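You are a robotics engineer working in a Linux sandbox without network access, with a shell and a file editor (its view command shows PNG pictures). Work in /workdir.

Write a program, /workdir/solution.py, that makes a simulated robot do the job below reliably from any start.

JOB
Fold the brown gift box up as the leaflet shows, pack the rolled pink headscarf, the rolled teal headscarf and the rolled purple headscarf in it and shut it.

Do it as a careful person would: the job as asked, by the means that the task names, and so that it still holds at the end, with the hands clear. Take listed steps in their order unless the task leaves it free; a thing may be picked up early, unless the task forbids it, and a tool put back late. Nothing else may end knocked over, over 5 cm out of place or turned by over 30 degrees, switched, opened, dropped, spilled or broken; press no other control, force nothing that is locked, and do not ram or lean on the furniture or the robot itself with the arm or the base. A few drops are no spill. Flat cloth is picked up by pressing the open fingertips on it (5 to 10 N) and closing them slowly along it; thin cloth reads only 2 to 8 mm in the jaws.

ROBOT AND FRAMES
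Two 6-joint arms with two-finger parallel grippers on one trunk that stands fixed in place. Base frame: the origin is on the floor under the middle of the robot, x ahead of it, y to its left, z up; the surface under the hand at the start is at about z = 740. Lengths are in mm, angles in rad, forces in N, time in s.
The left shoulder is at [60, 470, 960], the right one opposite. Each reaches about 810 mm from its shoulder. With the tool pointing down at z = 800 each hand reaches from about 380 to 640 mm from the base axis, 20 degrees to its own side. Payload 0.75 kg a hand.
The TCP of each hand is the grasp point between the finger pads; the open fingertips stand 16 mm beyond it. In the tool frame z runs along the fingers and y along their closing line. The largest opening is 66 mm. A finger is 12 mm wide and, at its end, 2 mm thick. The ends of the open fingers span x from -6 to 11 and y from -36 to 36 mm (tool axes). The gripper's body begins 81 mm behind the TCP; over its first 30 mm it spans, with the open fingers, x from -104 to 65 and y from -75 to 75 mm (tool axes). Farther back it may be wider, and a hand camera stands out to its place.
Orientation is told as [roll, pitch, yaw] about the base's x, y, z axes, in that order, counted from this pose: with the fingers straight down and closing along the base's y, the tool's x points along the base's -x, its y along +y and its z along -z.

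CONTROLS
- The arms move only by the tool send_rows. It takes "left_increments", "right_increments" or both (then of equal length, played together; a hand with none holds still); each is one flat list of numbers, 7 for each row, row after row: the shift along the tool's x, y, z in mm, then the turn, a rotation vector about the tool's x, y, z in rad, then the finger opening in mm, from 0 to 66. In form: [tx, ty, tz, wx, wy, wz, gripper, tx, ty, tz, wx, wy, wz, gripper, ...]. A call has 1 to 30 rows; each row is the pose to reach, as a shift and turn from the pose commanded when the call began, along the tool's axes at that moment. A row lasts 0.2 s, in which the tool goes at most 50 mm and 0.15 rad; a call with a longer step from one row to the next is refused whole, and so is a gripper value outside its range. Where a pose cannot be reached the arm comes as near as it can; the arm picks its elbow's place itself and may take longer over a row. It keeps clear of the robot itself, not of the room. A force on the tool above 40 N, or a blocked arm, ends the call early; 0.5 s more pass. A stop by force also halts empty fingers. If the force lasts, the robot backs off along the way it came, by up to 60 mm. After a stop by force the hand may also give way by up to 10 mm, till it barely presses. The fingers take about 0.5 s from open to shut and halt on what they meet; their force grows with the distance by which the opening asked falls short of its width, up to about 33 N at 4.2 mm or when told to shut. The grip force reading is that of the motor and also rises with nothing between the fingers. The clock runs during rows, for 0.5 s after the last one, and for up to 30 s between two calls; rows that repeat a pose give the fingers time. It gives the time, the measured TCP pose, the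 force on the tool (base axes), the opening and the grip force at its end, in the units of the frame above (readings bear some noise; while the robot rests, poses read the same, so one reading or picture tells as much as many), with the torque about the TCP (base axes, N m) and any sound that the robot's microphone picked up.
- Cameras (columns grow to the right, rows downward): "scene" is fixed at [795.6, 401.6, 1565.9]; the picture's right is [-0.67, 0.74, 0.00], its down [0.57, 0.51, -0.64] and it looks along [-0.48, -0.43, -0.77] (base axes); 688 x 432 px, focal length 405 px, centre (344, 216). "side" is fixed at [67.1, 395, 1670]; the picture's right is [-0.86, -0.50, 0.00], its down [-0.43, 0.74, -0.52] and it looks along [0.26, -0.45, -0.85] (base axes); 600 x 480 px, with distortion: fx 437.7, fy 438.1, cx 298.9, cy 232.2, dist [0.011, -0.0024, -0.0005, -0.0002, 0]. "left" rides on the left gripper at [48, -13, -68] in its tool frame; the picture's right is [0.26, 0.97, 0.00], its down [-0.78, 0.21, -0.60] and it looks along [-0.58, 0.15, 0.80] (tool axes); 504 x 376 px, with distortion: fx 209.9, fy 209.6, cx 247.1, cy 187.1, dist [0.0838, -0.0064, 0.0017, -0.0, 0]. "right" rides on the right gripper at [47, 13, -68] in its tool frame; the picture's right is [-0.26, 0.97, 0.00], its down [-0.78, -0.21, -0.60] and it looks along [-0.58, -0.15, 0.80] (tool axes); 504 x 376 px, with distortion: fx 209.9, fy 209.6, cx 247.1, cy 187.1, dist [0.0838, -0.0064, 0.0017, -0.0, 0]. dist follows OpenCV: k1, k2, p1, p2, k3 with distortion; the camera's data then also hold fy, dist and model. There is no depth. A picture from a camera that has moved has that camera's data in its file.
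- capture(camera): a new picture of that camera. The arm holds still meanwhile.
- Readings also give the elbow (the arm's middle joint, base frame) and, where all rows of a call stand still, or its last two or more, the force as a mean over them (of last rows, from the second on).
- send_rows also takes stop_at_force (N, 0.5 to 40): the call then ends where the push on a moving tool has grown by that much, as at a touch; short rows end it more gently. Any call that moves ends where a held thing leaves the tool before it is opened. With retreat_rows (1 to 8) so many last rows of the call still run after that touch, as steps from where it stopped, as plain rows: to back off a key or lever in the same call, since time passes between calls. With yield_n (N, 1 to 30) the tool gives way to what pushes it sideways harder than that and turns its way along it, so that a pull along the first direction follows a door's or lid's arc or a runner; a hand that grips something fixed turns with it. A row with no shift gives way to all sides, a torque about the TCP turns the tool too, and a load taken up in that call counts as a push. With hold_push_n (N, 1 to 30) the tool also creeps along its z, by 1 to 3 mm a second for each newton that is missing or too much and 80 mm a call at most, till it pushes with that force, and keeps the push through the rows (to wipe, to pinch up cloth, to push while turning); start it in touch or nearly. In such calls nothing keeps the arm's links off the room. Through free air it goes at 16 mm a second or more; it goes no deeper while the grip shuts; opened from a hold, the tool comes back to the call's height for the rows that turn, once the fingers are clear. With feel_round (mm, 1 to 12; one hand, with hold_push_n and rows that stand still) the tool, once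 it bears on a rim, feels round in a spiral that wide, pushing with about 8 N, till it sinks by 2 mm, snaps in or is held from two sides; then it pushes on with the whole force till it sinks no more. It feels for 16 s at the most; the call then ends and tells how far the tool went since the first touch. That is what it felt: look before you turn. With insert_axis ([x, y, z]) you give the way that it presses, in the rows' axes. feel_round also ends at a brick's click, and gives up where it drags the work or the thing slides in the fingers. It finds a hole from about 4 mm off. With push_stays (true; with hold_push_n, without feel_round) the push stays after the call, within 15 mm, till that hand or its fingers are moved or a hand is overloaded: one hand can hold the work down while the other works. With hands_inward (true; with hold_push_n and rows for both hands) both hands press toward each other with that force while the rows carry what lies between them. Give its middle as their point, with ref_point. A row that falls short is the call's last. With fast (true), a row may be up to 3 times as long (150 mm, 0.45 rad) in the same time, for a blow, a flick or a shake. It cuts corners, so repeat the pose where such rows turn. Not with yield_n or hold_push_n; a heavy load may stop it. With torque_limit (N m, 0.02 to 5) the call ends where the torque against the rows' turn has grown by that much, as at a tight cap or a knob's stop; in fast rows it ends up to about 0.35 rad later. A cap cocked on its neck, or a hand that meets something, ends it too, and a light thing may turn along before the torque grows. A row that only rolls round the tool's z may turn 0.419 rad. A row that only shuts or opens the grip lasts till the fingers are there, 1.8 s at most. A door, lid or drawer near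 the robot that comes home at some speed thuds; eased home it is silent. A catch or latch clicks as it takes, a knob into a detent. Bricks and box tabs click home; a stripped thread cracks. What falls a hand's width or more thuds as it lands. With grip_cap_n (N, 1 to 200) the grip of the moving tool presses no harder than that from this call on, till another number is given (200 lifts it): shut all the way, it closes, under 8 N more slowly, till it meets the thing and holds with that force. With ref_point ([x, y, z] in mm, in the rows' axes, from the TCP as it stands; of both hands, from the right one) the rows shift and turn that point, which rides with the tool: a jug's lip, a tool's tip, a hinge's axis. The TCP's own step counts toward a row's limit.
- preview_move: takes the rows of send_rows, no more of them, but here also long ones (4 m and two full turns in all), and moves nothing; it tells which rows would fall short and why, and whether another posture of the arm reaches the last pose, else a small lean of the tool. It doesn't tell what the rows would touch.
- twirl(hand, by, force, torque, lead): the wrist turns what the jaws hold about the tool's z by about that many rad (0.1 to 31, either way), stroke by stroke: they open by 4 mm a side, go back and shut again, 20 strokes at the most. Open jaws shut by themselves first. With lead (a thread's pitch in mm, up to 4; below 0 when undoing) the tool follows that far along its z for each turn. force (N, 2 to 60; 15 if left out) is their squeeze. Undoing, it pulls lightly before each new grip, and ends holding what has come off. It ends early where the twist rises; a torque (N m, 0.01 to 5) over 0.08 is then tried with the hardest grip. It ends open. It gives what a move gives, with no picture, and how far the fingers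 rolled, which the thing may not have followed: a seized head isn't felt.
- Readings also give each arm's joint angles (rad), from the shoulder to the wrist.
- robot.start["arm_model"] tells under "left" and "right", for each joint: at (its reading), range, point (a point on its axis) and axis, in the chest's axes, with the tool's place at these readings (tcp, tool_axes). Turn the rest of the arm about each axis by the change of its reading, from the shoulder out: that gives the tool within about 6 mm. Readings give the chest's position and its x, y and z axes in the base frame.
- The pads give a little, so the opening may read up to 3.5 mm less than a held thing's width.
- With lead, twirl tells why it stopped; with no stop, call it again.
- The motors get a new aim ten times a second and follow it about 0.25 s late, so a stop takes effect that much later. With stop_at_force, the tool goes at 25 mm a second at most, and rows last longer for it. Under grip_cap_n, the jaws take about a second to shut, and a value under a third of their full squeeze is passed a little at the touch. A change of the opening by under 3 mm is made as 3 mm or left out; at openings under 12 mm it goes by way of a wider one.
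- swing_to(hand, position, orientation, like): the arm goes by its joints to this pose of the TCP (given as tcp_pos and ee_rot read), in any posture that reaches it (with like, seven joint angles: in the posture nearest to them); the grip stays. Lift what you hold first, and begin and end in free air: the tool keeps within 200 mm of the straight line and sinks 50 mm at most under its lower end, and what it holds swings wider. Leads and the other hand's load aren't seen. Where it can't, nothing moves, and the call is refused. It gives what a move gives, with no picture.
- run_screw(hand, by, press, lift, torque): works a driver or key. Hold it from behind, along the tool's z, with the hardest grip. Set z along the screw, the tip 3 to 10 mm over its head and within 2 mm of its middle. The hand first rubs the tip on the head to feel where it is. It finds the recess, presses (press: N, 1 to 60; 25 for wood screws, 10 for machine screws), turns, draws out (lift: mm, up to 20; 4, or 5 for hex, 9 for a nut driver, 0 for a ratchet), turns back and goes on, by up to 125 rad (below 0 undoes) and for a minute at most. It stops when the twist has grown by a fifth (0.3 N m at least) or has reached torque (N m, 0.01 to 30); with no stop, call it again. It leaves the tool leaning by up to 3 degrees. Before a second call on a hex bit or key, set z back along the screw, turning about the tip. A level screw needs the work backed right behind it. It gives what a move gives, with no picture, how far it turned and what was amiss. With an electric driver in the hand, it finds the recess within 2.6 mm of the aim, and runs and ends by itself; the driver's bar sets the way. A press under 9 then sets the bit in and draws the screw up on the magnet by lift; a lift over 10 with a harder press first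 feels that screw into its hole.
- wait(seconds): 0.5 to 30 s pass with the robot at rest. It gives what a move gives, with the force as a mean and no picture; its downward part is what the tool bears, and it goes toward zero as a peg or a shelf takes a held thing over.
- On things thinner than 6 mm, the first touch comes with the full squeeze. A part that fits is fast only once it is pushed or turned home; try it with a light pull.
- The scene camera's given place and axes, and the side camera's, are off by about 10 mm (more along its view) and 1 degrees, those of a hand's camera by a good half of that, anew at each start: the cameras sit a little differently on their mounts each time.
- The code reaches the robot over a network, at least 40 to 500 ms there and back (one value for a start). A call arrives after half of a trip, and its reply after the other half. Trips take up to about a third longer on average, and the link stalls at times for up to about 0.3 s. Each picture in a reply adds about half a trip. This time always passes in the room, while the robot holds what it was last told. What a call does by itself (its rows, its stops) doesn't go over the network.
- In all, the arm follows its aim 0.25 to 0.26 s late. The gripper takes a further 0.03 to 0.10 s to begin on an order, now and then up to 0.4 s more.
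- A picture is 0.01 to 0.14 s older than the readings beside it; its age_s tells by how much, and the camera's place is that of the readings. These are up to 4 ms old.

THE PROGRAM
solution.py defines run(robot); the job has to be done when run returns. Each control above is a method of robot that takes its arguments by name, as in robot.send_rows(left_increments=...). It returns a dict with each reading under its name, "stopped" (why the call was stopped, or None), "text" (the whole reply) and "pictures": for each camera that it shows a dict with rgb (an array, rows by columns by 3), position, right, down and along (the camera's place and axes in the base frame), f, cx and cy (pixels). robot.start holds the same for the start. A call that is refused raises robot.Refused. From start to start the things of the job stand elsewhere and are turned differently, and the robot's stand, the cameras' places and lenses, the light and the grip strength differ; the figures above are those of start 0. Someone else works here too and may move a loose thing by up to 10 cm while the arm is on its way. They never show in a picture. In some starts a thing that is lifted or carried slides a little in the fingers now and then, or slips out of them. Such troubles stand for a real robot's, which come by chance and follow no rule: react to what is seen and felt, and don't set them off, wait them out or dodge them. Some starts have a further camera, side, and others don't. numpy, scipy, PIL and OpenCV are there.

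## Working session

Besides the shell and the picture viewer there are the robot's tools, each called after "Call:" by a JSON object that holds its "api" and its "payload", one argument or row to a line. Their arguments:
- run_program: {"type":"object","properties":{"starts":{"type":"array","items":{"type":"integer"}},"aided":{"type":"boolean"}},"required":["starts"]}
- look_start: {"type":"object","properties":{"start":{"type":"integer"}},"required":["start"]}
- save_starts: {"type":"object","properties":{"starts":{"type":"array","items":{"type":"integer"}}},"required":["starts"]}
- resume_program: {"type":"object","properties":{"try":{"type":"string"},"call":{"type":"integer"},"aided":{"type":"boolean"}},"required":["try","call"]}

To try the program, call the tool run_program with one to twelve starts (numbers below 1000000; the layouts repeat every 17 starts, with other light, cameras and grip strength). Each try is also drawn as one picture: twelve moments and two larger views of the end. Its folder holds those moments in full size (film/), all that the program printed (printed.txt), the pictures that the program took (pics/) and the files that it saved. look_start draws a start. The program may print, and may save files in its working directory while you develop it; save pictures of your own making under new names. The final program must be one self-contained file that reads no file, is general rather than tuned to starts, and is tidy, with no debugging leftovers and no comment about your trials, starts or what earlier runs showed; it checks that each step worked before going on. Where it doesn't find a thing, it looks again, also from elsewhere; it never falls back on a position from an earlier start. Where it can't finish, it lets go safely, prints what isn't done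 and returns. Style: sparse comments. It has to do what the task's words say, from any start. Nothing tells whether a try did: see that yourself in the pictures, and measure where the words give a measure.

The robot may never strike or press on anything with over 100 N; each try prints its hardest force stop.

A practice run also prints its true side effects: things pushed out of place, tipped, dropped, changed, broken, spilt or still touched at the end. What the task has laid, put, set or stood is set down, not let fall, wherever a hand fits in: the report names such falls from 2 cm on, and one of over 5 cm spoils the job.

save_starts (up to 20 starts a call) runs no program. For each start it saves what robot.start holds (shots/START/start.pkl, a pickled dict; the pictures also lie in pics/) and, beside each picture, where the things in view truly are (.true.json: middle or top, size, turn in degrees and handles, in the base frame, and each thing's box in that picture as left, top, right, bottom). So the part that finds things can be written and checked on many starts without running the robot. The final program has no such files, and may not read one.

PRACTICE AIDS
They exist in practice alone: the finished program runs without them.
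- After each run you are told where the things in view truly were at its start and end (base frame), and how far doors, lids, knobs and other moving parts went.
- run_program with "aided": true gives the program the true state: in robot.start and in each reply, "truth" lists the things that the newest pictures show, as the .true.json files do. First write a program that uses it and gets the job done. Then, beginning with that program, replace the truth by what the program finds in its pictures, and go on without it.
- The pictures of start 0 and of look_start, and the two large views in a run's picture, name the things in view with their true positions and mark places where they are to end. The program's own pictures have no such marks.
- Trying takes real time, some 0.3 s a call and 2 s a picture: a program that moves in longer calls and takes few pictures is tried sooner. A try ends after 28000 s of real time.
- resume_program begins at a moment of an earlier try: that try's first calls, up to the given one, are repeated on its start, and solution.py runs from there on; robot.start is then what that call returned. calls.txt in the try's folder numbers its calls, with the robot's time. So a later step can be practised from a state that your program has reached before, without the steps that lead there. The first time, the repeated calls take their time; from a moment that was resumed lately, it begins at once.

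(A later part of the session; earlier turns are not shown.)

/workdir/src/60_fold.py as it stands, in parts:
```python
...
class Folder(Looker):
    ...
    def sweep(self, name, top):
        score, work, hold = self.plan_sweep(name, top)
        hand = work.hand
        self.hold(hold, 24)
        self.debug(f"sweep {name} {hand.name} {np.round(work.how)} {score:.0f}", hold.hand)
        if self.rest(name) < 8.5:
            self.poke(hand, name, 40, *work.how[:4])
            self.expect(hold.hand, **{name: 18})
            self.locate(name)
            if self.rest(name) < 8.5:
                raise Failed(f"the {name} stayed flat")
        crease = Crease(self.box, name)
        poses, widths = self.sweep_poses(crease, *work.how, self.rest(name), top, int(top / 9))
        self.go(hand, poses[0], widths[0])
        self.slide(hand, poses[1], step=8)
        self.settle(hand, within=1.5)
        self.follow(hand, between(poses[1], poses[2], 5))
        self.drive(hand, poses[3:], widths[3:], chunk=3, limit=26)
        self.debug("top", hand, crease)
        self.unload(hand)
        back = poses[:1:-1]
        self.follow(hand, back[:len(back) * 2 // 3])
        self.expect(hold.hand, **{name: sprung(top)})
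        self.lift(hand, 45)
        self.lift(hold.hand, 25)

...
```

```bash
cd /workdir && cat src/90_job.py src/55_look.py; cat dev/final.py
```

```text
# ---------------------------------------------------------------- the job

@dataclass
class Step:
    title: str
    panel: str
    plan: Callable
    act: Callable
    done: Callable
    zone: tuple
    enough: float
    wish: tuple = (396, -25)

    def area(self, box):
        """Points on the piece of table that the hands work over."""
        x0, x1, y0, y1 = self.zone
        return box.at(np.array(list(product(np.linspace(x0, x1, 9), np.linspace(y0, y1, 9), (0,)))))


class Job(Packer):
    def steps(self):
        def crease(title, name, top, least, *where, plan=self.plan_sweep, act=self.sweep):
            return Step(title, name, lambda: plan(name, top), lambda: act(name, top), lambda: self.rest(name) > least, *where)

        def ear(title, name, zone):
            return crease(title, name, 158, 68, zone, 3, plan=self.plan_ear, act=self.ear)

        def scarf(name):
            return Step(f"packing the {name} headscarf", "base", None, lambda: self.pack(name), lambda: self.packed(name), None, 0)

        angle = lambda name: self.box.angles[name]
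        return [
            crease("raising the far side", "side+", 151, 76, (-40, 185, -70, 70), 6, (370, -25)),
            crease("raising the near side", "side-", 151, 76, (-185, 40, -70, 70), 6),
            ear("folding in the far front ear", "front ear+", (-40, 125, -150, 20)),
            ear("folding in the far back ear", "back ear+", (-40, 125, -20, 150)),
            ear("folding in the near front ear", "front ear-", (-165, 40, -150, 20)),
            ear("folding in the near back ear", "back ear-", (-165, 40, -20, 150)),
            crease("creasing the wall top", "top", 108, 45, (-70, 70, -240, 0), -4),
            Step("rolling the front wall in", "front", self.plan_roll, self.roll,
                 lambda: self.locked, (-70, 70, -290, 50), 2),
            crease("folding in the far wing", "wing+", 176, 80, (-40, 172, 160, 240), 6, (385, -60)),
            crease("folding in the near wing", "wing-", 176, 80, (-175, 40, 160, 240), 6, (396, -60)),
            crease("creasing the flap", "flap", 98, 36, (-70, 70, 150, 350), 6, (390, -60)),
            Step("raising the back wall", "lid", self.plan_back, self.raise_back, lambda: self.rest("back") > 28,
                 (-150, 130, -180, 310), 7, (380, -60)),
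            *map(scarf, HUES),
            Step("shutting the lid", "lid", None, self.close, lambda: angle("back") > 80 and self.rest("back") > 174, None, 0),
        ]

    def borne(self, step, box):
        """Whether the table lies under the base, and under the fingers that are to take a panel up."""
        points = box.points(["base", step.panel])
        return self.on_table(points[points[:, 2] < TABLE + 9] - (10, 0, 0))

    def rim_free(self, name, box):
        if "side" not in name and "wing" not in name:
            return True
        crease = Crease(box, name)
        rim = np.array([crease.at(crease.width, 0, 0.6 * side * min(crease.half, 50)) for side in (-1, 1)])
        return any(p[0] > 234 and self.leaflet_gap(p[None] + 30 * crease.out) > 0 for p in rim)

    def merit(self, step, box):
        """How well a step can be done with the box in some place, if the scarves are out of the way."""
        known, self.box, self.scarves = (self.box, self.scarves), box, {}
        try:
            return step.plan()[0] - 10 * (not self.borne(step, box))
        except Failed:
            return -20
        finally:
            self.box, self.scarves = known

    def best_place(self, step):
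        places = []
        for x, y, yaw in product(range(272, 441, 6), range(-145, 176, 20), range(-24, 25, 4)):
            cost = np.linalg.norm((x - step.wish[0], 0.35 * (y - step.wish[1]), 2.5 * yaw))
            places.append((cost + 0.1 * np.hypot(x - self.box.x, y - self.box.y), x, y, rad(yaw)))
        tried = []
        for cost, *place in sorted(places):
            box = Box(*place, self.box.angles)
            if (self.rim_free(step.panel, box) and self.leaflet_gap(box.points()) > 6 and self.borne(step, box)
                    and all(np.linalg.norm((place - vec(b.x, b.y, b.yaw)) * (1, 0.35, 140)) > 7 + len(tried) / 2 for _, b in tried)):
                tried.append((self.merit(step, box) - cost / 60, box))
                if tried[-1][0] > step.enough + 1 or len(tried) > 24:
                    break
        return max(tried, key=lambda t: t[0], default=(-20, None))

    def clear(self, points):
        """Moves the scarves that lie near the points out of all the steps' way."""
        near = cKDTree(points[:, :2])
        for name, scarf in self.scarves.items():
            if scarf and near.query(scarf.points()[:, :2])[0].min() < 22:
                later = [s.area(Box(*s.wish, 0)) for s in self.steps() if s.zone and not s.done()]
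                self.set_aside(name, np.vstack([points] + later))

    def place(self, step):
        """Drags the box to where both hands have room for a step."""
        for attempt in range(3):
            merit = self.merit(step, self.box)
            if merit >= step.enough - attempt:
                break
            better, target = self.best_place(step)
            if better < merit + 0.5 + attempt:
                break
            track = self.track(target)
            self.clear(np.vstack([b.points() for b in track[::3] + track[-1:]]))
            self.drag(track, self.standing())
            self.locate("base")
        self.clear(step.area(self.box))

    def attempt(self, title, act):
        try:
            act()
            return True
        except (Failed, self.robot.Refused, ValueError, cv2.error) as trouble:
            print(f"{title}: {trouble}")
            self.withdraw()
            return False

    def insist(self, title, act):
        if not any(self.attempt(title, act) for _ in range(3)):
            raise Failed(f"{title} failed")

    def work(self, step):
        def act():
            if step.plan:
                self.place(step)
            step.act()

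        for attempt in range(8):
            self.setbacks = attempt
            self.attempt(step.title, act)
            self.insist("looking at the box", lambda: self.locate(step.panel))
            if step.done():
                return
        raise Failed(f"{step.title} failed")


def run(robot):
    job = Job(robot)
    steps = job.steps()
    try:
        job.insist("looking at the table", job.survey)
        while steps:
            job.work(steps[0])
            del steps[0]
        print("The box is folded, packed and shut.")
    except Failed as trouble:
        print(f"Stopped, as {trouble}. Not done: {', '.join(step.title for step in steps)}.")
    job.withdraw()
    for hand in job.hands:
        job.attempt("taking the hands away", lambda: job.park(hand))


# ---------------------------------------------------------------- looking

def look_pose(hand, point, sight, side, distance, pitch=0.3):
    """The tool pose that shows a point just above the fingers, with the camera on the given side of them."""
    R = aim(sight, side) @ rot_y(pitch)
    return point - unit(sight) * distance - R @ hand.eye, R


def slanted(way, tilt):
    """Downward, but tilted towards a compass way."""
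    return rot_z(way)[:, 0] * np.sin(tilt) - UP * np.cos(tilt)


LOCKED = {"front": 89.5, "top": 81, "inner": 98, "side+": 89.3, "side-": 89.3, "front ear+": 89.6, "front ear-": 89.6}


class Looker(Mover):
    def __init__(self, robot):
        super().__init__(robot)
        self.fixed = [name for name in robot.start["pictures"] if name not in ("left", "right")]
        self.greys, self.stands, self.table, self.seen, self.locked = {}, {}, None, {}, False
        self.alarm = np.zeros(3), 0.0

    def on_table(self, points):
        return sample(self.table.astype(np.uint8), (points - PLAN[0, 0])[:, 1::-1] / CELL, 0).all()

    def picture(self, camera):
        hand = camera if isinstance(camera, Hand) else None
        name = hand.name if hand else camera
        view = View(self.robot.capture(camera=name)["pictures"][name], hand, self.greys.get(name))
        view.p, view.R = self.stands.get(name, (view.p, view.R))
        return view

    def look(self, hand, choices, clearance=20):
        """A picture from the first of some poses that is safe to reach, or None."""
        things, other = self.things(), self.other(hand)
        for pose in choices:
            q = hand.solve(*pose)
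            if q is None or ease(q) < 3:
                continue
            shape = Shape(hand, q, 66)
            if min(room_gap(shape, self.leaflet), shape.gap(things)) < clearance:
                continue
            if shape.gap_to_arm(self.shape(other)) < clearance + 15:
                if other.holding is not None:
                    continue
                self.park(other)
            self.go(hand, pose, 66)
            self.play({hand: [(q, 66)] * 2})
            return self.picture(hand)

    def fixed_views(self):
        return [self.picture(name) for name in self.fixed]

    def overview(self, hand):
        """Pictures of this hand's half of the table, from high up."""
        views = []
        for x, y, z, ahead, inward in ((300, 150, 1000, 0.15, 0.15), (330, 330, 1010, 0.5, 0.1), (330, 340, 1000, -0.25, 0)):
            R = aim((ahead, -inward * hand.side, -1), (-1, 0, 0))
            views.append(self.look(hand, [(vec(x, y * hand.side, z), R)]))
        return [v for v in views if v]

    def gauge_views(self, hand):
        """Pictures of the flat blank with the wrist in many postures."""
        views = []
        for y, yaw, tilt, height in ((60, -1.7, 0.1, 230), (0, -0.6, 0.3, 210), (40, 0.4, -0.1, 250), (-30, 1.4, 0.35, 200), (60, 2.2, 0.1, 230)):
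            side = rot_z(hand.side * (yaw - 1)) @ vec(-1, 0, 0)
            sight = unit(-UP + side * (tilt - 0.3) + vec(0, -0.25 * hand.side, 0))
            point = self.box.at(0, 50 + hand.side * y, 0)
            tries = sorted(product((0, 30, 60), (0, -30, 30, -60, 60), (0, 50, 100)), key=np.linalg.norm)
            views.append(self.look(hand, [look_pose(hand, point + (dx, dy * hand.side, 0), sight, side, (height + dz) / -sight[2])
                                          for dz, dx, dy in tries], 40))
        return [v for v in views if v]

    def survey(self):
        """Finds the things on the table, and how the arms' readings are off."""
        self.park(*sorted(self.hands, key=lambda h: -h.pose()[0][1] * h.side))
        fixed, views = self.fixed_views(), []
        for hand in self.hands:
            own = self.overview(hand)
            if not hand.mount:
                fit_eye(hand, own)
            self.greys[hand.name] = np.median([v.grey.real for v in own]) + 1j * np.median([v.grey.imag for v in own])
            views += own
        self.box, self.leaflet = find_blank(views + fixed), find_leaflet(views + fixed)
        if not self.box:
            raise Failed("the blank is not in sight")
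        for hand in self.hands:
            views += self.gauge_views(hand)
            self.park(hand)
        for view in views:
            line_up(view, self.box)
        for _ in range(2):
            self.box, good, misfit = calibrate(self.hands, views, self.box)
        self.debug(f"calib {misfit}")
        if min(sum(v.hand is h for v in good) for h in self.hands) < 5 or len(good) < 0.8 * len(misfit):
            raise Failed("the hand cameras don't agree on the blank")
        fixed = self.fixed_views()
        for name, view in zip(self.fixed, fixed):
            line_up(view, self.box)
            self.stands[name] = view.p, view.R
        self.leaflet = find_leaflet(views)
        self.scarves = {name: find_scarf(views + fixed, name) for name in HUES}
        self.table = find_table(views, self.things()[:-1])
        self.views = views + fixed

    def box_views(self, name):
        """Pictures of a panel from both ends of the box, by the hands that are free."""
        point, views = 0.75 * self.box.points([name]).mean(0) + 0.25 * self.box.at(0, 0, 0), []
        free = [h for h in self.hands if h.holding is None]
        for hand, turned in zip(free * 2, (0, 0 if len(free) > 1 else 1, 1)):
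            choices = []
            for tilt, distance, swing in sorted(product((35, 22, 48, 10), (270, 320, 230), (0, -25, 25)), key=lambda c: abs(c[0] - 35) + abs(c[1] - 270) / 4 + abs(c[2])):
                way = self.box.yaw + hand.side * rad((-20 if turned else -90) + swing)
                choices.append(look_pose(hand, point, slanted(way, rad(tilt)), -rot_z(way)[:, 0], distance, 0.36))
            views.append(self.look(hand, choices))
        return [v for v in views if v]

    def known(self):
        return LOCKED if self.locked else {}

    def locate(self, name):
        """Finds the box anew; where it isn't about as expected, both hands stand off and search for it."""
        names = [] if name == "base" else family("back" if name == "lid" else name)
        names += ["front ear+", "front ear-"] * (name in ("top", "front"))
        guesses = [self.box, self.box.copy(**self.seen)]
        for attempt in range(3):
            views, known = self.box_views(name), self.known()
            if name == "front" and self.clicks > 1:
                known = {n: a for n, a in LOCKED.items() if n != "front"}
            box, share = find_box(views, guesses, names, known)
            if share < 0.55:
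                box, share = find_box(views, [box], names, known)
            self.located(name, views, box, share)
            held = any(hand.holding is not None for hand in self.hands)
            if share > 0.5 - 0.05 * attempt - 0.08 * held:
                self.box, self.seen = box, box.angles
                self.locked = self.clicks > 1 and box.angles["front"] > 78
                return self.spot_scarves(views)
            if held:
                raise Failed("the box isn't as it should be")
            self.park(*self.hands)
            sights = [Sight(v) for v in self.fixed_views() + self.overview(self.left) + self.overview(self.right)]
            self.box = max((find_place(sights, guess, 64) for guess in guesses), key=lambda b: sum(s.score(b) for s in sights))
            guesses = [self.box, self.box.copy(**self.seen)]
            if attempt:
                names, self.clicks = list(PANELS)[1:], 2 * self.locked
        raise Failed("the box is not in sight")

    def located(self, name, views, box, share):
        pass

    def spot_scarves(self, views):
        for name, known in self.scarves.items():
            seen = find_scarf(views, name)
            if seen and (not known or np.linalg.norm(seen.middle - known.middle) > 20):
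                self.scarves[name] = seen

    def confirm(self, hand):
        """Makes sure, just before a hand touches the box, that it hasn't been moved."""
        if self.other(hand).holding is not None:
            return
        self.play({hand: [(hand.goal, hand.grip)]})
        sight = Sight(self.picture(hand))
        box = find_place([sight], self.box, 32)
        gain = (sight.score(box) - sight.score(self.box)) / np.abs(sight.votes).sum()
        self.confirmed(sight.view, box, gain)
        place, (last, doubt) = self.box.at(0, 0, 0), self.alarm
        # An alarm that the search did not bear out has to be outdone.
        if gain > 0.035 + doubt * (np.linalg.norm(place - last) < 10):
            self.alarm = place, gain
            raise Failed("the box has moved")

    def confirmed(self, view, box, gain):
        pass
import glob,re,ast,sys
s=''.join(open(f).read() for f in sorted(glob.glob('/workdir/src/*.py')))
s=re.sub(r'(?m)^ *self\.(debug|trouble|located|confirmed)\(.*\n','',s)
s=re.sub(r'(?m)^ *self\.views = .*\n','',s)
s=re.sub(r'(?m)\n^    def (trouble|located|confirmed)\(.*\n        pass\n','',s)
# names that only the debug lines used
for fn in [n for n in ast.walk(ast.parse(s)) if isinstance(n,ast.FunctionDef)][::-1]:
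    loads={n.id for n in ast.walk(fn) if isinstance(n,ast.Name) and isinstance(n.ctx,ast.Load)}
    stores={(n.id,n.lineno) for n in ast.walk(fn) if isinstance(n,ast.Name) and isinstance(n.ctx,ast.Store) and n.id not in loads and n.id!='_'}
    L=s.split('\n')
    for name,line in stores:
        if name=='score': L[line-1]=L[line-1].replace('score, ','_, ',1)
        else: print('unused',name,line,L[line-1].strip()[:100])
    s='\n'.join(L)
open(sys.argv[1] if len(sys.argv)>1 else '/workdir/solution.py','w').write(s)
compile(s,'solution','exec'); print(s.count('\n'),'lines')
```

```bash
cd /workdir && sed -i 's/self.poke(hand, name, 40, \*work.how\[:4\])/self.poke(hand, name, 44, *work.how[:4])/' src/60_fold.py && python3 dev/final.py && cp solution.py backup/final_061.py && grep -n "#" solution.py | head -40
```

```text
2298 lines
23:# ---------------------------------------------------------------- geometry
66:# ---------------------------------------------------------------- arms
280:# ---------------------------------------------------------------- pictures
409:# ---------------------------------------------------------------- the box
567:# ---------------------------------------------------------------- clearance
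700:# ---------------------------------------------------------------- finding things on the table
840:# ---------------------------------------------------------------- the half-folded box in pictures
1009:# ---------------------------------------------------------------- moving about
1104:        # The arm cuts corners by about half a step, so steps are short where room is scarce.
1247:            # A hand that slides away from its shoulder digs in.
1323:# ---------------------------------------------------------------- looking
1484:        # An alarm that the search did not bear out has to be outdone.
1490:# ---------------------------------------------------------------- folding
1758:        # Easing off lets the ears spring out from under the inner wall.
1792:# ---------------------------------------------------------------- the lid
1969:        # Until the lid is seen to stay shut, the hands keep clear of where it would spring to.
1973:# ---------------------------------------------------------------- the scarves
2147:# ---------------------------------------------------------------- the job
```

Call:
{"api": "run_program", "payload": {
  "starts": [57,60,62,63,65,56]
}}

```text
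start 57: the program ran to its end; ended at 2160 s after 1141 calls; force stops 0; side effects: none; picture: runs/061_start57/film.png
truly, at the start (base frame, mm): brown gift box middle [347.0, -21.0, 741.0], turned 36.0 degrees; rolled pink headscarf middle [308.0, 334.0, 752.0], turned -133.0 degrees; brown gift box inside top [346.0, -20.0, 743.0], turned 36.0 degrees; rolled teal headscarf middle [433.0, -248.0, 752.0], turned -76.0 degrees; rolled purple headscarf middle [351.0, -356.0, 752.0], turned -145.0 degrees; brown gift box left front ear middle [306.0, -171.0, 741.0], turned to -0.0 degrees (shut 90.0, open 0.0); brown gift box inner wall middle [435.0, -143.0, 741.0], turned to -0.0 degrees (shut 90.0, open 0.0); brown gift box wall top middle [419.0, -121.0, 741.0], turned to -0.0 degrees (shut 90.0, open 0.0); brown gift box front wall middle [403.0, -99.0, 741.0], turned to -0.0 degrees (shut 90.0, open 0.0); brown gift box back wall middle [292.0, 57.0, 741.0], turned to -0.0 degrees (shut 90.0, open 0.0); brown gift box lid middle [239.0, 130.0, 741.0], turned to -0.0 degrees (shut 90.0, open 0.0); brown gift box right back ear middle [390.0, 126.0, 741.0], turned to 0.0 degrees (shut 90.0, open 0.0); brown gift box left back ear middle [194.0, -14.0, 741.0], turned to 0.0 degrees (shut 90.0, open 0.0); brown gift box right lid wing middle [327.0, 197.0, 741.0], turned to 0.0 degrees (shut 90.0, open 0.0); brown gift box left lid wing middle [148.0, 68.0, 741.0], turned to 0.0 degrees (shut 90.0, open 0.0); brown gift box left side middle [249.0, -92.0, 741.0], turned to 0.0 degrees (shut 90.0, open 0.0)
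truly, at the end (base frame, mm): brown gift box middle [388.0, -75.0, 741.0], turned -6.0 degrees; brown gift box inside top [388.0, -73.0, 743.0], turned -6.0 degrees; rolled teal headscarf middle [439.0, -74.0, 755.0], turned -6.0 degrees; rolled purple headscarf middle [388.0, -71.0, 755.0], turned -8.0 degrees; brown gift box wall top middle [381.0, -143.0, 790.0], turned to 80.2 degrees (shut 90.0, open 0.0); brown gift box left front ear middle [314.0, -136.0, 766.0], turned to 89.6 degrees (shut 90.0, open 0.0); brown gift box front wall middle [381.0, -146.0, 766.0], turned to 89.5 degrees (shut 90.0, open 0.0); brown gift box inner wall middle [382.0, -139.0, 767.0], turned to 98.9 degrees (shut 90.0, open 0.0); brown gift box lid flap middle [382.0, -135.0, 771.0], turned to 87.4 degrees (shut 90.0, open 0.0); brown gift box right front ear middle [448.0, -150.0, 766.0], turned to 89.6 degrees (shut 90.0, open 0.0); brown gift box lid middle [389.0, -68.0, 790.0], turned to 92.1 degrees (shut 90.0, open 0.0); brown gift box left lid wing middle [297.0, -61.0, 772.0], turned to 89.0 degrees (shut 90.0, open 0.0); brown gift box left side middle [292.0, -65.0, 766.0], turned to 89.1 degrees (shut 90.0, open 0.0); brown gift box right lid wing middle [481.0, -80.0, 772.0], turned to 88.5 degrees (shut 90.0, open 0.0); brown gift box right side middle [485.0, -85.0, 766.0], turned to 89.1 degrees (shut 90.0, open 0.0); brown gift box left back ear middle [326.0, 1.0, 766.0], turned to 89.4 degrees (shut 90.0, open 0.0)
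truly, parts that move: brown gift box left front ear turns from 90 (shut) to 0 (open) degrees: -0 at the start, -26.8 to 155.8 on the way, 89.6 at the end; brown gift box inner wall turns from 90 (shut) to 0 (open) degrees: -0 at the start, -1.3 to 109.9 on the way, 98.9 at the end; brown gift box wall top turns from 90 (shut) to 0 (open) degrees: -0 at the start, -0.1 to 97.9 on the way, 80.2 at the end; brown gift box front wall turns from 90 (shut) to 0 (open) degrees: -0 at the start, -0 to 93 on the way, 89.5 at the end; brown gift box back wall turns from 90 (shut) to 0 (open) degrees: -0 at the start, -0.1 to 90.5 on the way, 87.3 at the end; brown gift box lid turns from 90 (shut) to 0 (open) degrees: -0 at the start, -1.2 to 92.1 on the way, 92.1 at the end; brown gift box right back ear turns from 90 (shut) to 0 (open) degrees: 0 at the start, -19 to 157.4 on the way, 89.4 at the end; brown gift box left back ear turns from 90 (shut) to 0 (open) degrees: 0 at the start, -26.7 to 154.2 on the way, 89.4 at the end
creasing the wall top: the top stayed flat
folding in the near wing: the wing- stayed flat
folding in the near wing: the wing- stayed flat
packing the purple headscarf: the purple headscarf has moved
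The box is folded, packed and shut.

start 60: the program ran to its end; ended at 2429 s after 1357 calls; force stops 0; side effects: none; picture: runs/061_start60/film.png
truly, at the start (base frame, mm): brown gift box middle [306.0, -66.0, 741.0], turned -7.0 degrees; rolled pink headscarf middle [235.0, 313.0, 752.0], turned -174.0 degrees; brown gift box inside top [307.0, -64.0, 743.0], turned -7.0 degrees; rolled teal headscarf middle [362.0, -500.0, 752.0], turned 115.0 degrees; rolled purple headscarf middle [225.0, -301.0, 752.0], turned -6.0 degrees; brown gift box back wall middle [318.0, 30.0, 741.0], turned to -0.0 degrees (shut 90.0, open 0.0); brown gift box left back ear middle [199.0, 44.0, 741.0], turned to 0.0 degrees (shut 90.0, open 0.0); brown gift box left side middle [187.0, -50.0, 741.0], turned to 0.0 degrees (shut 90.0, open 0.0); brown gift box lid middle [330.0, 119.0, 741.0], turned to -0.0 degrees (shut 90.0, open 0.0); brown gift box front wall middle [295.0, -161.0, 741.0], turned to -0.0 degrees (shut 90.0, open 0.0); brown gift box right back ear middle [438.0, 14.0, 741.0], turned to 0.0 degrees (shut 90.0, open 0.0); brown gift box right side middle [426.0, -81.0, 741.0], turned to 0.0 degrees (shut 90.0, open 0.0); brown gift box left lid wing middle [221.0, 136.0, 741.0], turned to 0.0 degrees (shut 90.0, open 0.0); brown gift box wall top middle [291.0, -188.0, 741.0], turned to -0.0 degrees (shut 90.0, open 0.0); brown gift box left front ear middle [175.0, -147.0, 741.0], turned to -0.0 degrees (shut 90.0, open 0.0); brown gift box right lid wing middle [439.0, 109.0, 741.0], turned to 0.0 degrees (shut 90.0, open 0.0)
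truly, at the end (base frame, mm): brown gift box middle [385.0, -66.0, 741.0], turned -1.0 degrees; rolled pink headscarf middle [250.0, 359.0, 752.0], turned -90.0 degrees; brown gift box inside top [385.0, -64.0, 743.0], turned -1.0 degrees; rolled teal headscarf middle [362.0, -500.0, 752.0], turned 115.0 degrees; rolled purple headscarf middle [225.0, -301.0, 752.0], turned -6.0 degrees; brown gift box lid flap middle [388.0, 145.0, 878.0], turned to 44.2 degrees (shut 90.0, open 0.0); brown gift box wall top middle [385.0, -134.0, 790.0], turned to 80.3 degrees (shut 90.0, open 0.0); brown gift box left lid wing middle [295.0, 86.0, 829.0], turned to 90.2 degrees (shut 90.0, open 0.0); brown gift box left front ear middle [317.0, -133.0, 766.0], turned to 89.9 degrees (shut 90.0, open 0.0); brown gift box front wall middle [384.0, -137.0, 766.0], turned to 89.5 degrees (shut 90.0, open 0.0); brown gift box inner wall middle [385.0, -130.0, 767.0], turned to 98.7 degrees (shut 90.0, open 0.0); brown gift box lid middle [387.0, 95.0, 814.0], turned to 6.7 degrees (shut 90.0, open 0.0); brown gift box left side middle [288.0, -64.0, 766.0], turned to 88.6 degrees (shut 90.0, open 0.0); brown gift box right lid wing middle [479.0, 84.0, 829.0], turned to 89.7 degrees (shut 90.0, open 0.0); brown gift box right side middle [483.0, -67.0, 766.0], turned to 88.6 degrees (shut 90.0, open 0.0); brown gift box left back ear middle [316.0, 7.0, 766.0], turned to 83.6 degrees (shut 90.0, open 0.0)
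truly, parts that move: brown gift box back wall turns from 90 (shut) to 0 (open) degrees: -0 at the start, -0.1 to 85.5 on the way, 35.3 at the end; brown gift box left back ear turns from 90 (shut) to 0 (open) degrees: 0 at the start, -29.1 to 154.7 on the way, 83.6 at the end; brown gift box left side turns from 90 (shut) to 0 (open) degrees: 0 at the start, 0 to 147.5 on the way, 88.6 at the end; brown gift box lid turns from 90 (shut) to 0 (open) degrees: -0 at the start, -3.5 to 23.2 on the way, 6.7 at the end; brown gift box front wall turns from 90 (shut) to 0 (open) degrees: -0 at the start, -0 to 92.5 on the way, 89.5 at the end; brown gift box right back ear turns from 90 (shut) to 0 (open) degrees: 0 at the start, -19.6 to 156.3 on the way, 83.6 at the end; brown gift box right side turns from 90 (shut) to 0 (open) degrees: 0 at the start, 0 to 143.8 on the way, 88.6 at the end; brown gift box left lid wing turns from 90 (shut) to 0 (open) degrees: 0 at the start, 0 to 172 on the way, 90.2 at the end
packing the pink headscarf: the pink headscarf has moved
packing the pink headscarf: the headscarf is not in the fingers
packing the pink headscarf: the pink headscarf is not in sight
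packing the pink headscarf: the pink headscarf is not in sight
packing the pink headscarf: the pink headscarf is not in sight
packing the pink headscarf: the pink headscarf is not in sight
packing the pink headscarf: the pink headscarf is not in sight
packing the pink headscarf: the pink headscarf is not in sight
Stopped, as packing the pink headscarf failed. Not done: packing the pink headscarf, packing the teal headscarf, packing the purple headscarf, shutting the lid.

start 62: the program ran to its end; ended at 2483 s after 1115 calls; force stops 0; side effects: none; picture: runs/061_start62/film.png
truly, at the start (base frame, mm): brown gift box middle [353.0, -73.0, 741.0], turned 16.0 degrees; rolled pink headscarf middle [255.0, 379.0, 752.0], turned -149.0 degrees; brown gift box inside top [352.0, -71.0, 743.0], turned 16.0 degrees; rolled teal headscarf middle [381.0, -370.0, 752.0], turned -35.0 degrees; rolled purple headscarf middle [311.0, -492.0, 752.0], turned -83.0 degrees; brown gift box back wall middle [327.0, 19.0, 741.0], turned to -0.0 degrees (shut 90.0, open 0.0); brown gift box left back ear middle [211.0, -14.0, 741.0], turned to 0.0 degrees (shut 90.0, open 0.0); brown gift box lid middle [303.0, 106.0, 741.0], turned to -0.0 degrees (shut 90.0, open 0.0); brown gift box left side middle [236.0, -105.0, 741.0], turned to 0.0 degrees (shut 90.0, open 0.0); brown gift box left lid wing middle [196.0, 80.0, 741.0], turned to 0.0 degrees (shut 90.0, open 0.0); brown gift box right back ear middle [443.0, 51.0, 741.0], turned to 0.0 degrees (shut 90.0, open 0.0); brown gift box right lid wing middle [408.0, 139.0, 741.0], turned to 0.0 degrees (shut 90.0, open 0.0); brown gift box right side middle [469.0, -41.0, 741.0], turned to 0.0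 degrees (shut 90.0, open 0.0); brown gift box front wall middle [378.0, -165.0, 741.0], turned to -0.0 degrees (shut 90.0, open 0.0); brown gift box lid flap middle [280.0, 189.0, 741.0], turned to 0.0 degrees (shut 90.0, open 0.0); brown gift box left front ear middle [263.0, -199.0, 741.0], turned to -0.0 degrees (shut 90.0, open 0.0)
truly, at the end (base frame, mm): brown gift box middle [399.0, -83.0, 741.0], turned -2.0 degrees; rolled pink headscarf middle [347.0, -78.0, 755.0], turned -2.0 degrees; brown gift box inside top [399.0, -81.0, 743.0], turned -2.0 degrees; rolled teal headscarf middle [456.0, -78.0, 755.0], turned -1.0 degrees; rolled purple headscarf middle [401.0, -80.0, 755.0], turned 178.0 degrees; brown gift box wall top middle [397.0, -151.0, 790.0], turned to 79.9 degrees (shut 90.0, open 0.0); brown gift box left front ear middle [329.0, -149.0, 766.0], turned to 89.6 degrees (shut 90.0, open 0.0); brown gift box front wall middle [397.0, -154.0, 766.0], turned to 89.5 degrees (shut 90.0, open 0.0); brown gift box inner wall middle [397.0, -147.0, 767.0], turned to 99.1 degrees (shut 90.0, open 0.0); brown gift box lid flap middle [397.0, -143.0, 771.0], turned to 87.4 degrees (shut 90.0, open 0.0); brown gift box right front ear middle [465.0, -153.0, 766.0], turned to 89.6 degrees (shut 90.0, open 0.0); brown gift box left lid wing middle [307.0, -76.0, 772.0], turned to 90.7 degrees (shut 90.0, open 0.0); brown gift box left side middle [302.0, -80.0, 766.0], turned to 89.1 degrees (shut 90.0, open 0.0); brown gift box lid middle [399.0, -75.0, 790.0], turned to 92.2 degrees (shut 90.0, open 0.0); brown gift box right lid wing middle [491.0, -81.0, 772.0], turned to 89.6 degrees (shut 90.0, open 0.0); brown gift box right side middle [496.0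, -85.0, 766.0], turned to 89.1 degrees (shut 90.0, open 0.0)
truly, parts that move: brown gift box back wall turns from 90 (shut) to 0 (open) degrees: -0 at the start, -0.1 to 90.6 on the way, 87.3 at the end; brown gift box left back ear turns from 90 (shut) to 0 (open) degrees: 0 at the start, -43.9 to 154.4 on the way, 89.5 at the end; brown gift box lid turns from 90 (shut) to 0 (open) degrees: -0 at the start, -1.5 to 92.2 on the way, 92.2 at the end; brown gift box left side turns from 90 (shut) to 0 (open) degrees: 0 at the start, 0 to 151.1 on the way, 89.1 at the end; brown gift box left lid wing turns from 90 (shut) to 0 (open) degrees: 0 at the start, 0 to 172 on the way, 90.7 at the end; brown gift box right back ear turns from 90 (shut) to 0 (open) degrees: 0 at the start, -14.1 to 153.6 on the way, 89.5 at the end; brown gift box right lid wing turns from 90 (shut) to 0 (open) degrees: 0 at the start, 0 to 172 on the way, 89.6 at the end; brown gift box right side turns from 90 (shut) to 0 (open) degrees: 0 at the start, 0 to 141.8 on the way, 89.1 at the end
raising the near side: the side- stayed flat
The box is folded, packed and shut.

start 63: the program ran to its end; ended at 2549 s after 1292 calls; force stops 0; side effects: none; picture: runs/061_start63/film.png
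truly, at the start (base frame, mm): brown gift box middle [310.0, 6.0, 741.0], turned 4.0 degrees; rolled pink headscarf middle [338.0, 391.0, 752.0], turned 83.0 degrees; brown gift box inside top [310.0, 7.0, 743.0], turned 4.0 degrees; rolled teal headscarf middle [415.0, -241.0, 752.0], turned -125.0 degrees; rolled purple headscarf middle [325.0, -401.0, 752.0], turned 40.0 degrees; brown gift box right back ear middle [423.0, 109.0, 741.0], turned to 0.0 degrees (shut 90.0, open 0.0); brown gift box right side middle [430.0, 14.0, 741.0], turned to 0.0 degrees (shut 90.0, open 0.0); brown gift box right lid wing middle [407.0, 202.0, 741.0], turned to 0.0 degrees (shut 90.0, open 0.0); brown gift box back wall middle [303.0, 101.0, 741.0], turned to -0.0 degrees (shut 90.0, open 0.0); brown gift box lid middle [297.0, 191.0, 741.0], turned to -0.0 degrees (shut 90.0, open 0.0); leaflet middle [588.0, -29.0, 873.0], turned -92.0 degrees; brown gift box inner wall middle [320.0, -144.0, 741.0], turned to -0.0 degrees (shut 90.0, open 0.0); brown gift box right front ear middle [437.0, -83.0, 741.0], turned to -0.0 degrees (shut 90.0, open 0.0); brown gift box wall top middle [319.0, -117.0, 741.0], turned to -0.0 degrees (shut 90.0, open 0.0); brown gift box lid flap middle [291.0, 277.0, 741.0], turned to 0.0 degrees (shut 90.0, open 0.0); brown gift box front wall middle [317.0, -90.0, 741.0], turned to -0.0 degrees (shut 90.0, open 0.0)
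truly, at the end (base frame, mm): brown gift box middle [374.0, -72.0, 741.0], turned -3.0 degrees; rolled pink headscarf middle [319.0, -71.0, 755.0], turned 176.0 degrees; brown gift box inside top [374.0, -70.0, 743.0], turned -3.0 degrees; rolled teal headscarf middle [427.0, -68.0, 755.0], turned 176.0 degrees; rolled purple headscarf middle [372.0, -68.0, 755.0], turned 176.0 degrees; brown gift box wall top middle [370.0, -140.0, 790.0], turned to 80.7 degrees (shut 90.0, open 0.0); brown gift box front wall middle [370.0, -144.0, 766.0], turned to 89.5 degrees (shut 90.0, open 0.0); brown gift box inner wall middle [370.0, -137.0, 767.0], turned to 98.3 degrees (shut 90.0, open 0.0); brown gift box lid flap middle [371.0, -132.0, 763.0], turned to 84.4 degrees (shut 90.0, open 0.0); brown gift box right front ear middle [437.0, -144.0, 766.0], turned to 89.6 degrees (shut 90.0, open 0.0); brown gift box lid middle [375.0, -65.0, 786.0], turned to 95.3 degrees (shut 90.0, open 0.0); brown gift box left side middle [278.0, -66.0, 766.0], turned to 89.7 degrees (shut 90.0, open 0.0); brown gift box left lid wing middle [283.0, -61.0, 768.0], turned to 90.3 degrees (shut 90.0, open 0.0); brown gift box right side middle [471.0, -78.0, 766.0], turned to 89.7 degrees (shut 90.0, open 0.0); brown gift box right lid wing middle [466.0, -72.0, 768.0], turned to 89.6 degrees (shut 90.0, open 0.0); brown gift box left back ear middle [309.0, 1.0, 766.0], turned to 89.4 degrees (shut 90.0, open 0.0)
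truly, parts that move: brown gift box right back ear turns from 90 (shut) to 0 (open) degrees: 0 at the start, -16.8 to 156.1 on the way, 89.4 at the end; brown gift box right side turns from 90 (shut) to 0 (open) degrees: 0 at the start, 0 to 142.8 on the way, 89.7 at the end; brown gift box right lid wing turns from 90 (shut) to 0 (open) degrees: 0 at the start, 0 to 172 on the way, 89.6 at the end; brown gift box back wall turns from 90 (shut) to 0 (open) degrees: -0 at the start, -0.1 to 90.6 on the way, 87.6 at the end; brown gift box lid turns from 90 (shut) to 0 (open) degrees: -0 at the start, -2.5 to 95.3 on the way, 95.3 at the end; brown gift box inner wall turns from 90 (shut) to 0 (open) degrees: -0 at the start, -1 to 111.1 on the way, 98.3 at the end; brown gift box right front ear turns from 90 (shut) to 0 (open) degrees: -0 at the start, -16.8 to 158.7 on the way, 89.6 at the end; brown gift box wall top turns from 90 (shut) to 0 (open) degrees: -0 at the start, -0.1 to 97.9 on the way, 80.7 at the end
raising the near side: the side- stayed flat
rolling the front wall in: the box isn't as it should be
shutting the lid: the lid doesn't come over
The box is folded, packed and shut.

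start 65: the program ran to its end; ended at 2616 s after 1383 calls; force stops 0; side effects: none; picture: runs/061_start65/film.png
truly, at the start (base frame, mm): brown gift box middle [248.0, -14.0, 741.0], turned -10.0 degrees; rolled pink headscarf middle [344.0, 351.0, 752.0], turned 117.0 degrees; brown gift box inside top [249.0, -12.0, 743.0], turned -10.0 degrees; rolled teal headscarf middle [341.0, -264.0, 752.0], turned 95.0 degrees; rolled purple headscarf middle [259.0, -446.0, 752.0], turned 130.0 degrees; brown gift box right back ear middle [384.0, 58.0, 741.0], turned to 0.0 degrees (shut 90.0, open 0.0); brown gift box back wall middle [265.0, 80.0, 741.0], turned to -0.0 degrees (shut 90.0, open 0.0); brown gift box right lid wing middle [390.0, 153.0, 741.0], turned to 0.0 degrees (shut 90.0, open 0.0); brown gift box right side middle [367.0, -35.0, 741.0], turned to 0.0 degrees (shut 90.0, open 0.0); brown gift box lid middle [281.0, 169.0, 741.0], turned to -0.0 degrees (shut 90.0, open 0.0); brown gift box lid flap middle [296.0, 254.0, 741.0], turned to 0.0 degrees (shut 90.0, open 0.0); brown gift box left back ear middle [147.0, 101.0, 741.0], turned to 0.0 degrees (shut 90.0, open 0.0); brown gift box right front ear middle [350.0, -131.0, 741.0], turned to -0.0 degrees (shut 90.0, open 0.0); brown gift box left lid wing middle [173.0, 192.0, 741.0], turned to 0.0 degrees (shut 90.0, open 0.0); brown gift box front wall middle [232.0, -108.0, 741.0], turned to -0.0 degrees (shut 90.0, open 0.0); brown gift box left side middle [130.0, 7.0, 741.0], turned to 0.0 degrees (shut 90.0, open 0.0)
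truly, at the end (base frame, mm): brown gift box middle [367.0, -21.0, 742.0], turned 2.0 degrees; rolled pink headscarf middle [344.0, 351.0, 752.0], turned 117.0 degrees; brown gift box inside top [367.0, -19.0, 743.0], turned 2.0 degrees; rolled teal headscarf middle [387.0, -418.0, 752.0], turned 180.0 degrees; rolled purple headscarf middle [259.0, -446.0, 752.0], turned 130.0 degrees; brown gift box lid flap middle [357.0, 251.0, 741.0], turned to 0.0 degrees (shut 90.0, open 0.0); brown gift box left lid wing middle [250.0, 164.0, 742.0], turned to 0.1 degrees (shut 90.0, open 0.0); brown gift box lid middle [360.0, 165.0, 742.0], turned to -0.0 degrees (shut 90.0, open 0.0); brown gift box wall top middle [371.0, -121.0, 783.0], turned to 46.6 degrees (shut 90.0, open 0.0); brown gift box inner wall middle [370.0, -97.0, 793.0], turned to 64.9 degrees (shut 90.0, open 0.0); brown gift box left front ear middle [300.0, -95.0, 769.0], turned to 82.4 degrees (shut 90.0, open 0.0); brown gift box front wall middle [371.0, -107.0, 761.0], turned to 52.9 degrees (shut 90.0, open 0.0); brown gift box right lid wing middle [470.0, 173.0, 742.0], turned to 0.0 degrees (shut 90.0, open 0.0); brown gift box right front ear middle [441.0, -90.0, 769.0], turned to 82.7 degrees (shut 90.0, open 0.0); brown gift box left back ear middle [292.0, 50.0, 768.0], turned to 78.9 degrees (shut 90.0, open 0.0); brown gift box back wall middle [364.0, 75.0, 742.0], turned to 0.0 degrees (shut 90.0, open 0.0)
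truly, parts that move: brown gift box right back ear turns from 90 (shut) to 0 (open) degrees: 0 at the start, -23.9 to 154.3 on the way, 79.8 at the end; brown gift box back wall turns from 90 (shut) to 0 (open) degrees: -0 at the start, -0 to 4.1 on the way, 0 at the end; brown gift box right lid wing turns from 90 (shut) to 0 (open) degrees: 0 at the start, 0 to 0 on the way, 0 at the end; brown gift box right side turns from 90 (shut) to 0 (open) degrees: 0 at the start, 0 to 145.5 on the way, 83.2 at the end; brown gift box lid turns from 90 (shut) to 0 (open) degrees: -0 at the start, -0.1 to -0 on the way, -0 at the end; brown gift box lid flap turns from 90 (shut) to 0 (open) degrees: 0 at the start, 0 to 0 on the way, 0 at the end; brown gift box left back ear turns from 90 (shut) to 0 (open) degrees: 0 at the start, -23.5 to 154.9 on the way, 78.9 at the end; brown gift box right front ear turns from 90 (shut) to 0 (open) degrees: -0 at the start, -24 to 156.9 on the way, 82.7 at the end
creasing the wall top: the top stayed flat
creasing the wall top: the top stayed flat
Stopped, as rolling the front wall in failed. Not done: rolling the front wall in, folding in the far wing, folding in the near wing, creasing the flap, raising the back wall, packing the pink headscarf, packing the teal headscarf, packing the purple headscarf, shutting the lid.

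start 56: the program ran to its end; ended at 291 s after 183 calls; force stops 0; side effects: none; picture: runs/061_start56/film.png
truly, at the start (base frame, mm): brown gift box middle [417.0, 102.0, 741.0], turned -23.0 degrees; rolled pink headscarf middle [274.0, 485.0, 752.0], turned -68.0 degrees; brown gift box inside top [418.0, 104.0, 743.0], turned -23.0 degrees; rolled teal headscarf middle [419.0, -175.0, 752.0], turned -46.0 degrees; rolled purple headscarf middle [298.0, -226.0, 752.0], turned -46.0 degrees; brown gift box inner wall middle [359.0, -36.0, 741.0], turned to 0.0 degrees (shut 90.0, open 0.0); brown gift box wall top middle [369.0, -11.0, 741.0], turned to -0.0 degrees (shut 90.0, open 0.0); brown gift box front wall middle [380.0, 14.0, 741.0], turned to -0.0 degrees (shut 90.0, open 0.0); brown gift box left back ear middle [343.0, 237.0, 741.0], turned to 0.0 degrees (shut 90.0, open 0.0); brown gift box left side middle [306.0, 149.0, 741.0], turned to 0.0 degrees (shut 90.0, open 0.0); brown gift box back wall middle [455.0, 191.0, 741.0], turned to -0.0 degrees (shut 90.0, open 0.0); brown gift box right front ear middle [490.0, -34.0, 741.0], turned to -0.0 degrees (shut 90.0, open 0.0); brown gift box left front ear middle [268.0, 59.0, 741.0], turned to -0.0 degrees (shut 90.0, open 0.0); brown gift box left lid wing middle [389.0, 320.0, 741.0], turned to 0.0 degrees (shut 90.0, open 0.0); brown gift box lid middle [490.0, 274.0, 741.0], turned to 0.0 degrees (shut 90.0, open 0.0); brown gift box right back ear middle [565.0, 143.0, 741.0], turned to 0.0 degrees (shut 90.0, open 0.0)
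truly, at the end (base frame, mm): brown gift box middle [417.0, 102.0, 741.0], turned -23.0 degrees; rolled pink headscarf middle [274.0, 485.0, 752.0], turned -68.0 degrees; brown gift box inside top [418.0, 104.0, 743.0], turned -23.0 degrees; rolled teal headscarf middle [419.0, -175.0, 752.0], turned -46.0 degrees; rolled purple headscarf middle [298.0, -226.0, 752.0], turned -46.0 degrees; brown gift box left lid wing middle [389.0, 320.0, 741.0], turned to 0.0 degrees (shut 90.0, open 0.0); brown gift box left back ear middle [343.0, 237.0, 741.0], turned to 0.0 degrees (shut 90.0, open 0.0); brown gift box left side middle [306.0, 149.0, 741.0], turned to 0.0 degrees (shut 90.0, open 0.0); brown gift box lid middle [490.0, 274.0, 741.0], turned to 0.0 degrees (shut 90.0, open 0.0); brown gift box lid flap middle [523.0, 353.0, 741.0], turned to 0.0 degrees (shut 90.0, open 0.0); brown gift box back wall middle [455.0, 191.0, 741.0], turned to -0.0 degrees (shut 90.0, open 0.0); brown gift box left front ear middle [268.0, 59.0, 741.0], turned to -0.0 degrees (shut 90.0, open 0.0); brown gift box right lid wing middle [592.0, 234.0, 741.0], turned to 0.0 degrees (shut 90.0, open 0.0); brown gift box inner wall middle [359.0, -36.0, 741.0], turned to 0.0 degrees (shut 90.0, open 0.0); brown gift box right back ear middle [565.0, 143.0, 741.0], turned to 0.0 degrees (shut 90.0, open 0.0); brown gift box front wall middle [380.0, 14.0, 741.0], turned to -0.0 degrees (shut 90.0, open 0.0)
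truly, parts that move: brown gift box inner wall turns from 90 (shut) to 0 (open) degrees: 0 at the start, 0 to 0 on the way, 0 at the end; brown gift box wall top turns from 90 (shut) to 0 (open) degrees: -0 at the start, -0 to -0 on the way, -0 at the end; brown gift box front wall turns from 90 (shut) to 0 (open) degrees: -0 at the start, -0 to -0 on the way, -0 at the end; brown gift box left back ear turns from 90 (shut) to 0 (open) degrees: 0 at the start, 0 to 0 on the way, 0 at the end; brown gift box left side turns from 90 (shut) to 0 (open) degrees: 0 at the start, 0 to 0 on the way, 0 at the end; brown gift box back wall turns from 90 (shut) to 0 (open) degrees: -0 at the start, -0 to -0 on the way, -0 at the end; brown gift box right front ear turns from 90 (shut) to 0 (open) degrees: -0 at the start, -0 to -0 on the way, -0 at the end; brown gift box left front ear turns from 90 (shut) to 0 (open) degrees: -0 at the start, -0 to -0 on the way, -0 at the end
looking at the table: the hand cameras don't agree on the blank
looking at the table: the hand cameras don't agree on the blank
looking at the table: the hand cameras don't agree on the blank
Stopped, as looking at the table failed. Not done: raising the far side, raising the near side, folding in the far front ear, folding in the far back ear, folding in the near front ear, folding in the near back ear, creasing the wall top, rolling the front wall in, folding in the far wing, folding in the near wing, creasing the flap, raising the back wall, packing the pink headscarf, packing the teal headscarf, packing the purple headscarf, shutting the lid.
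```

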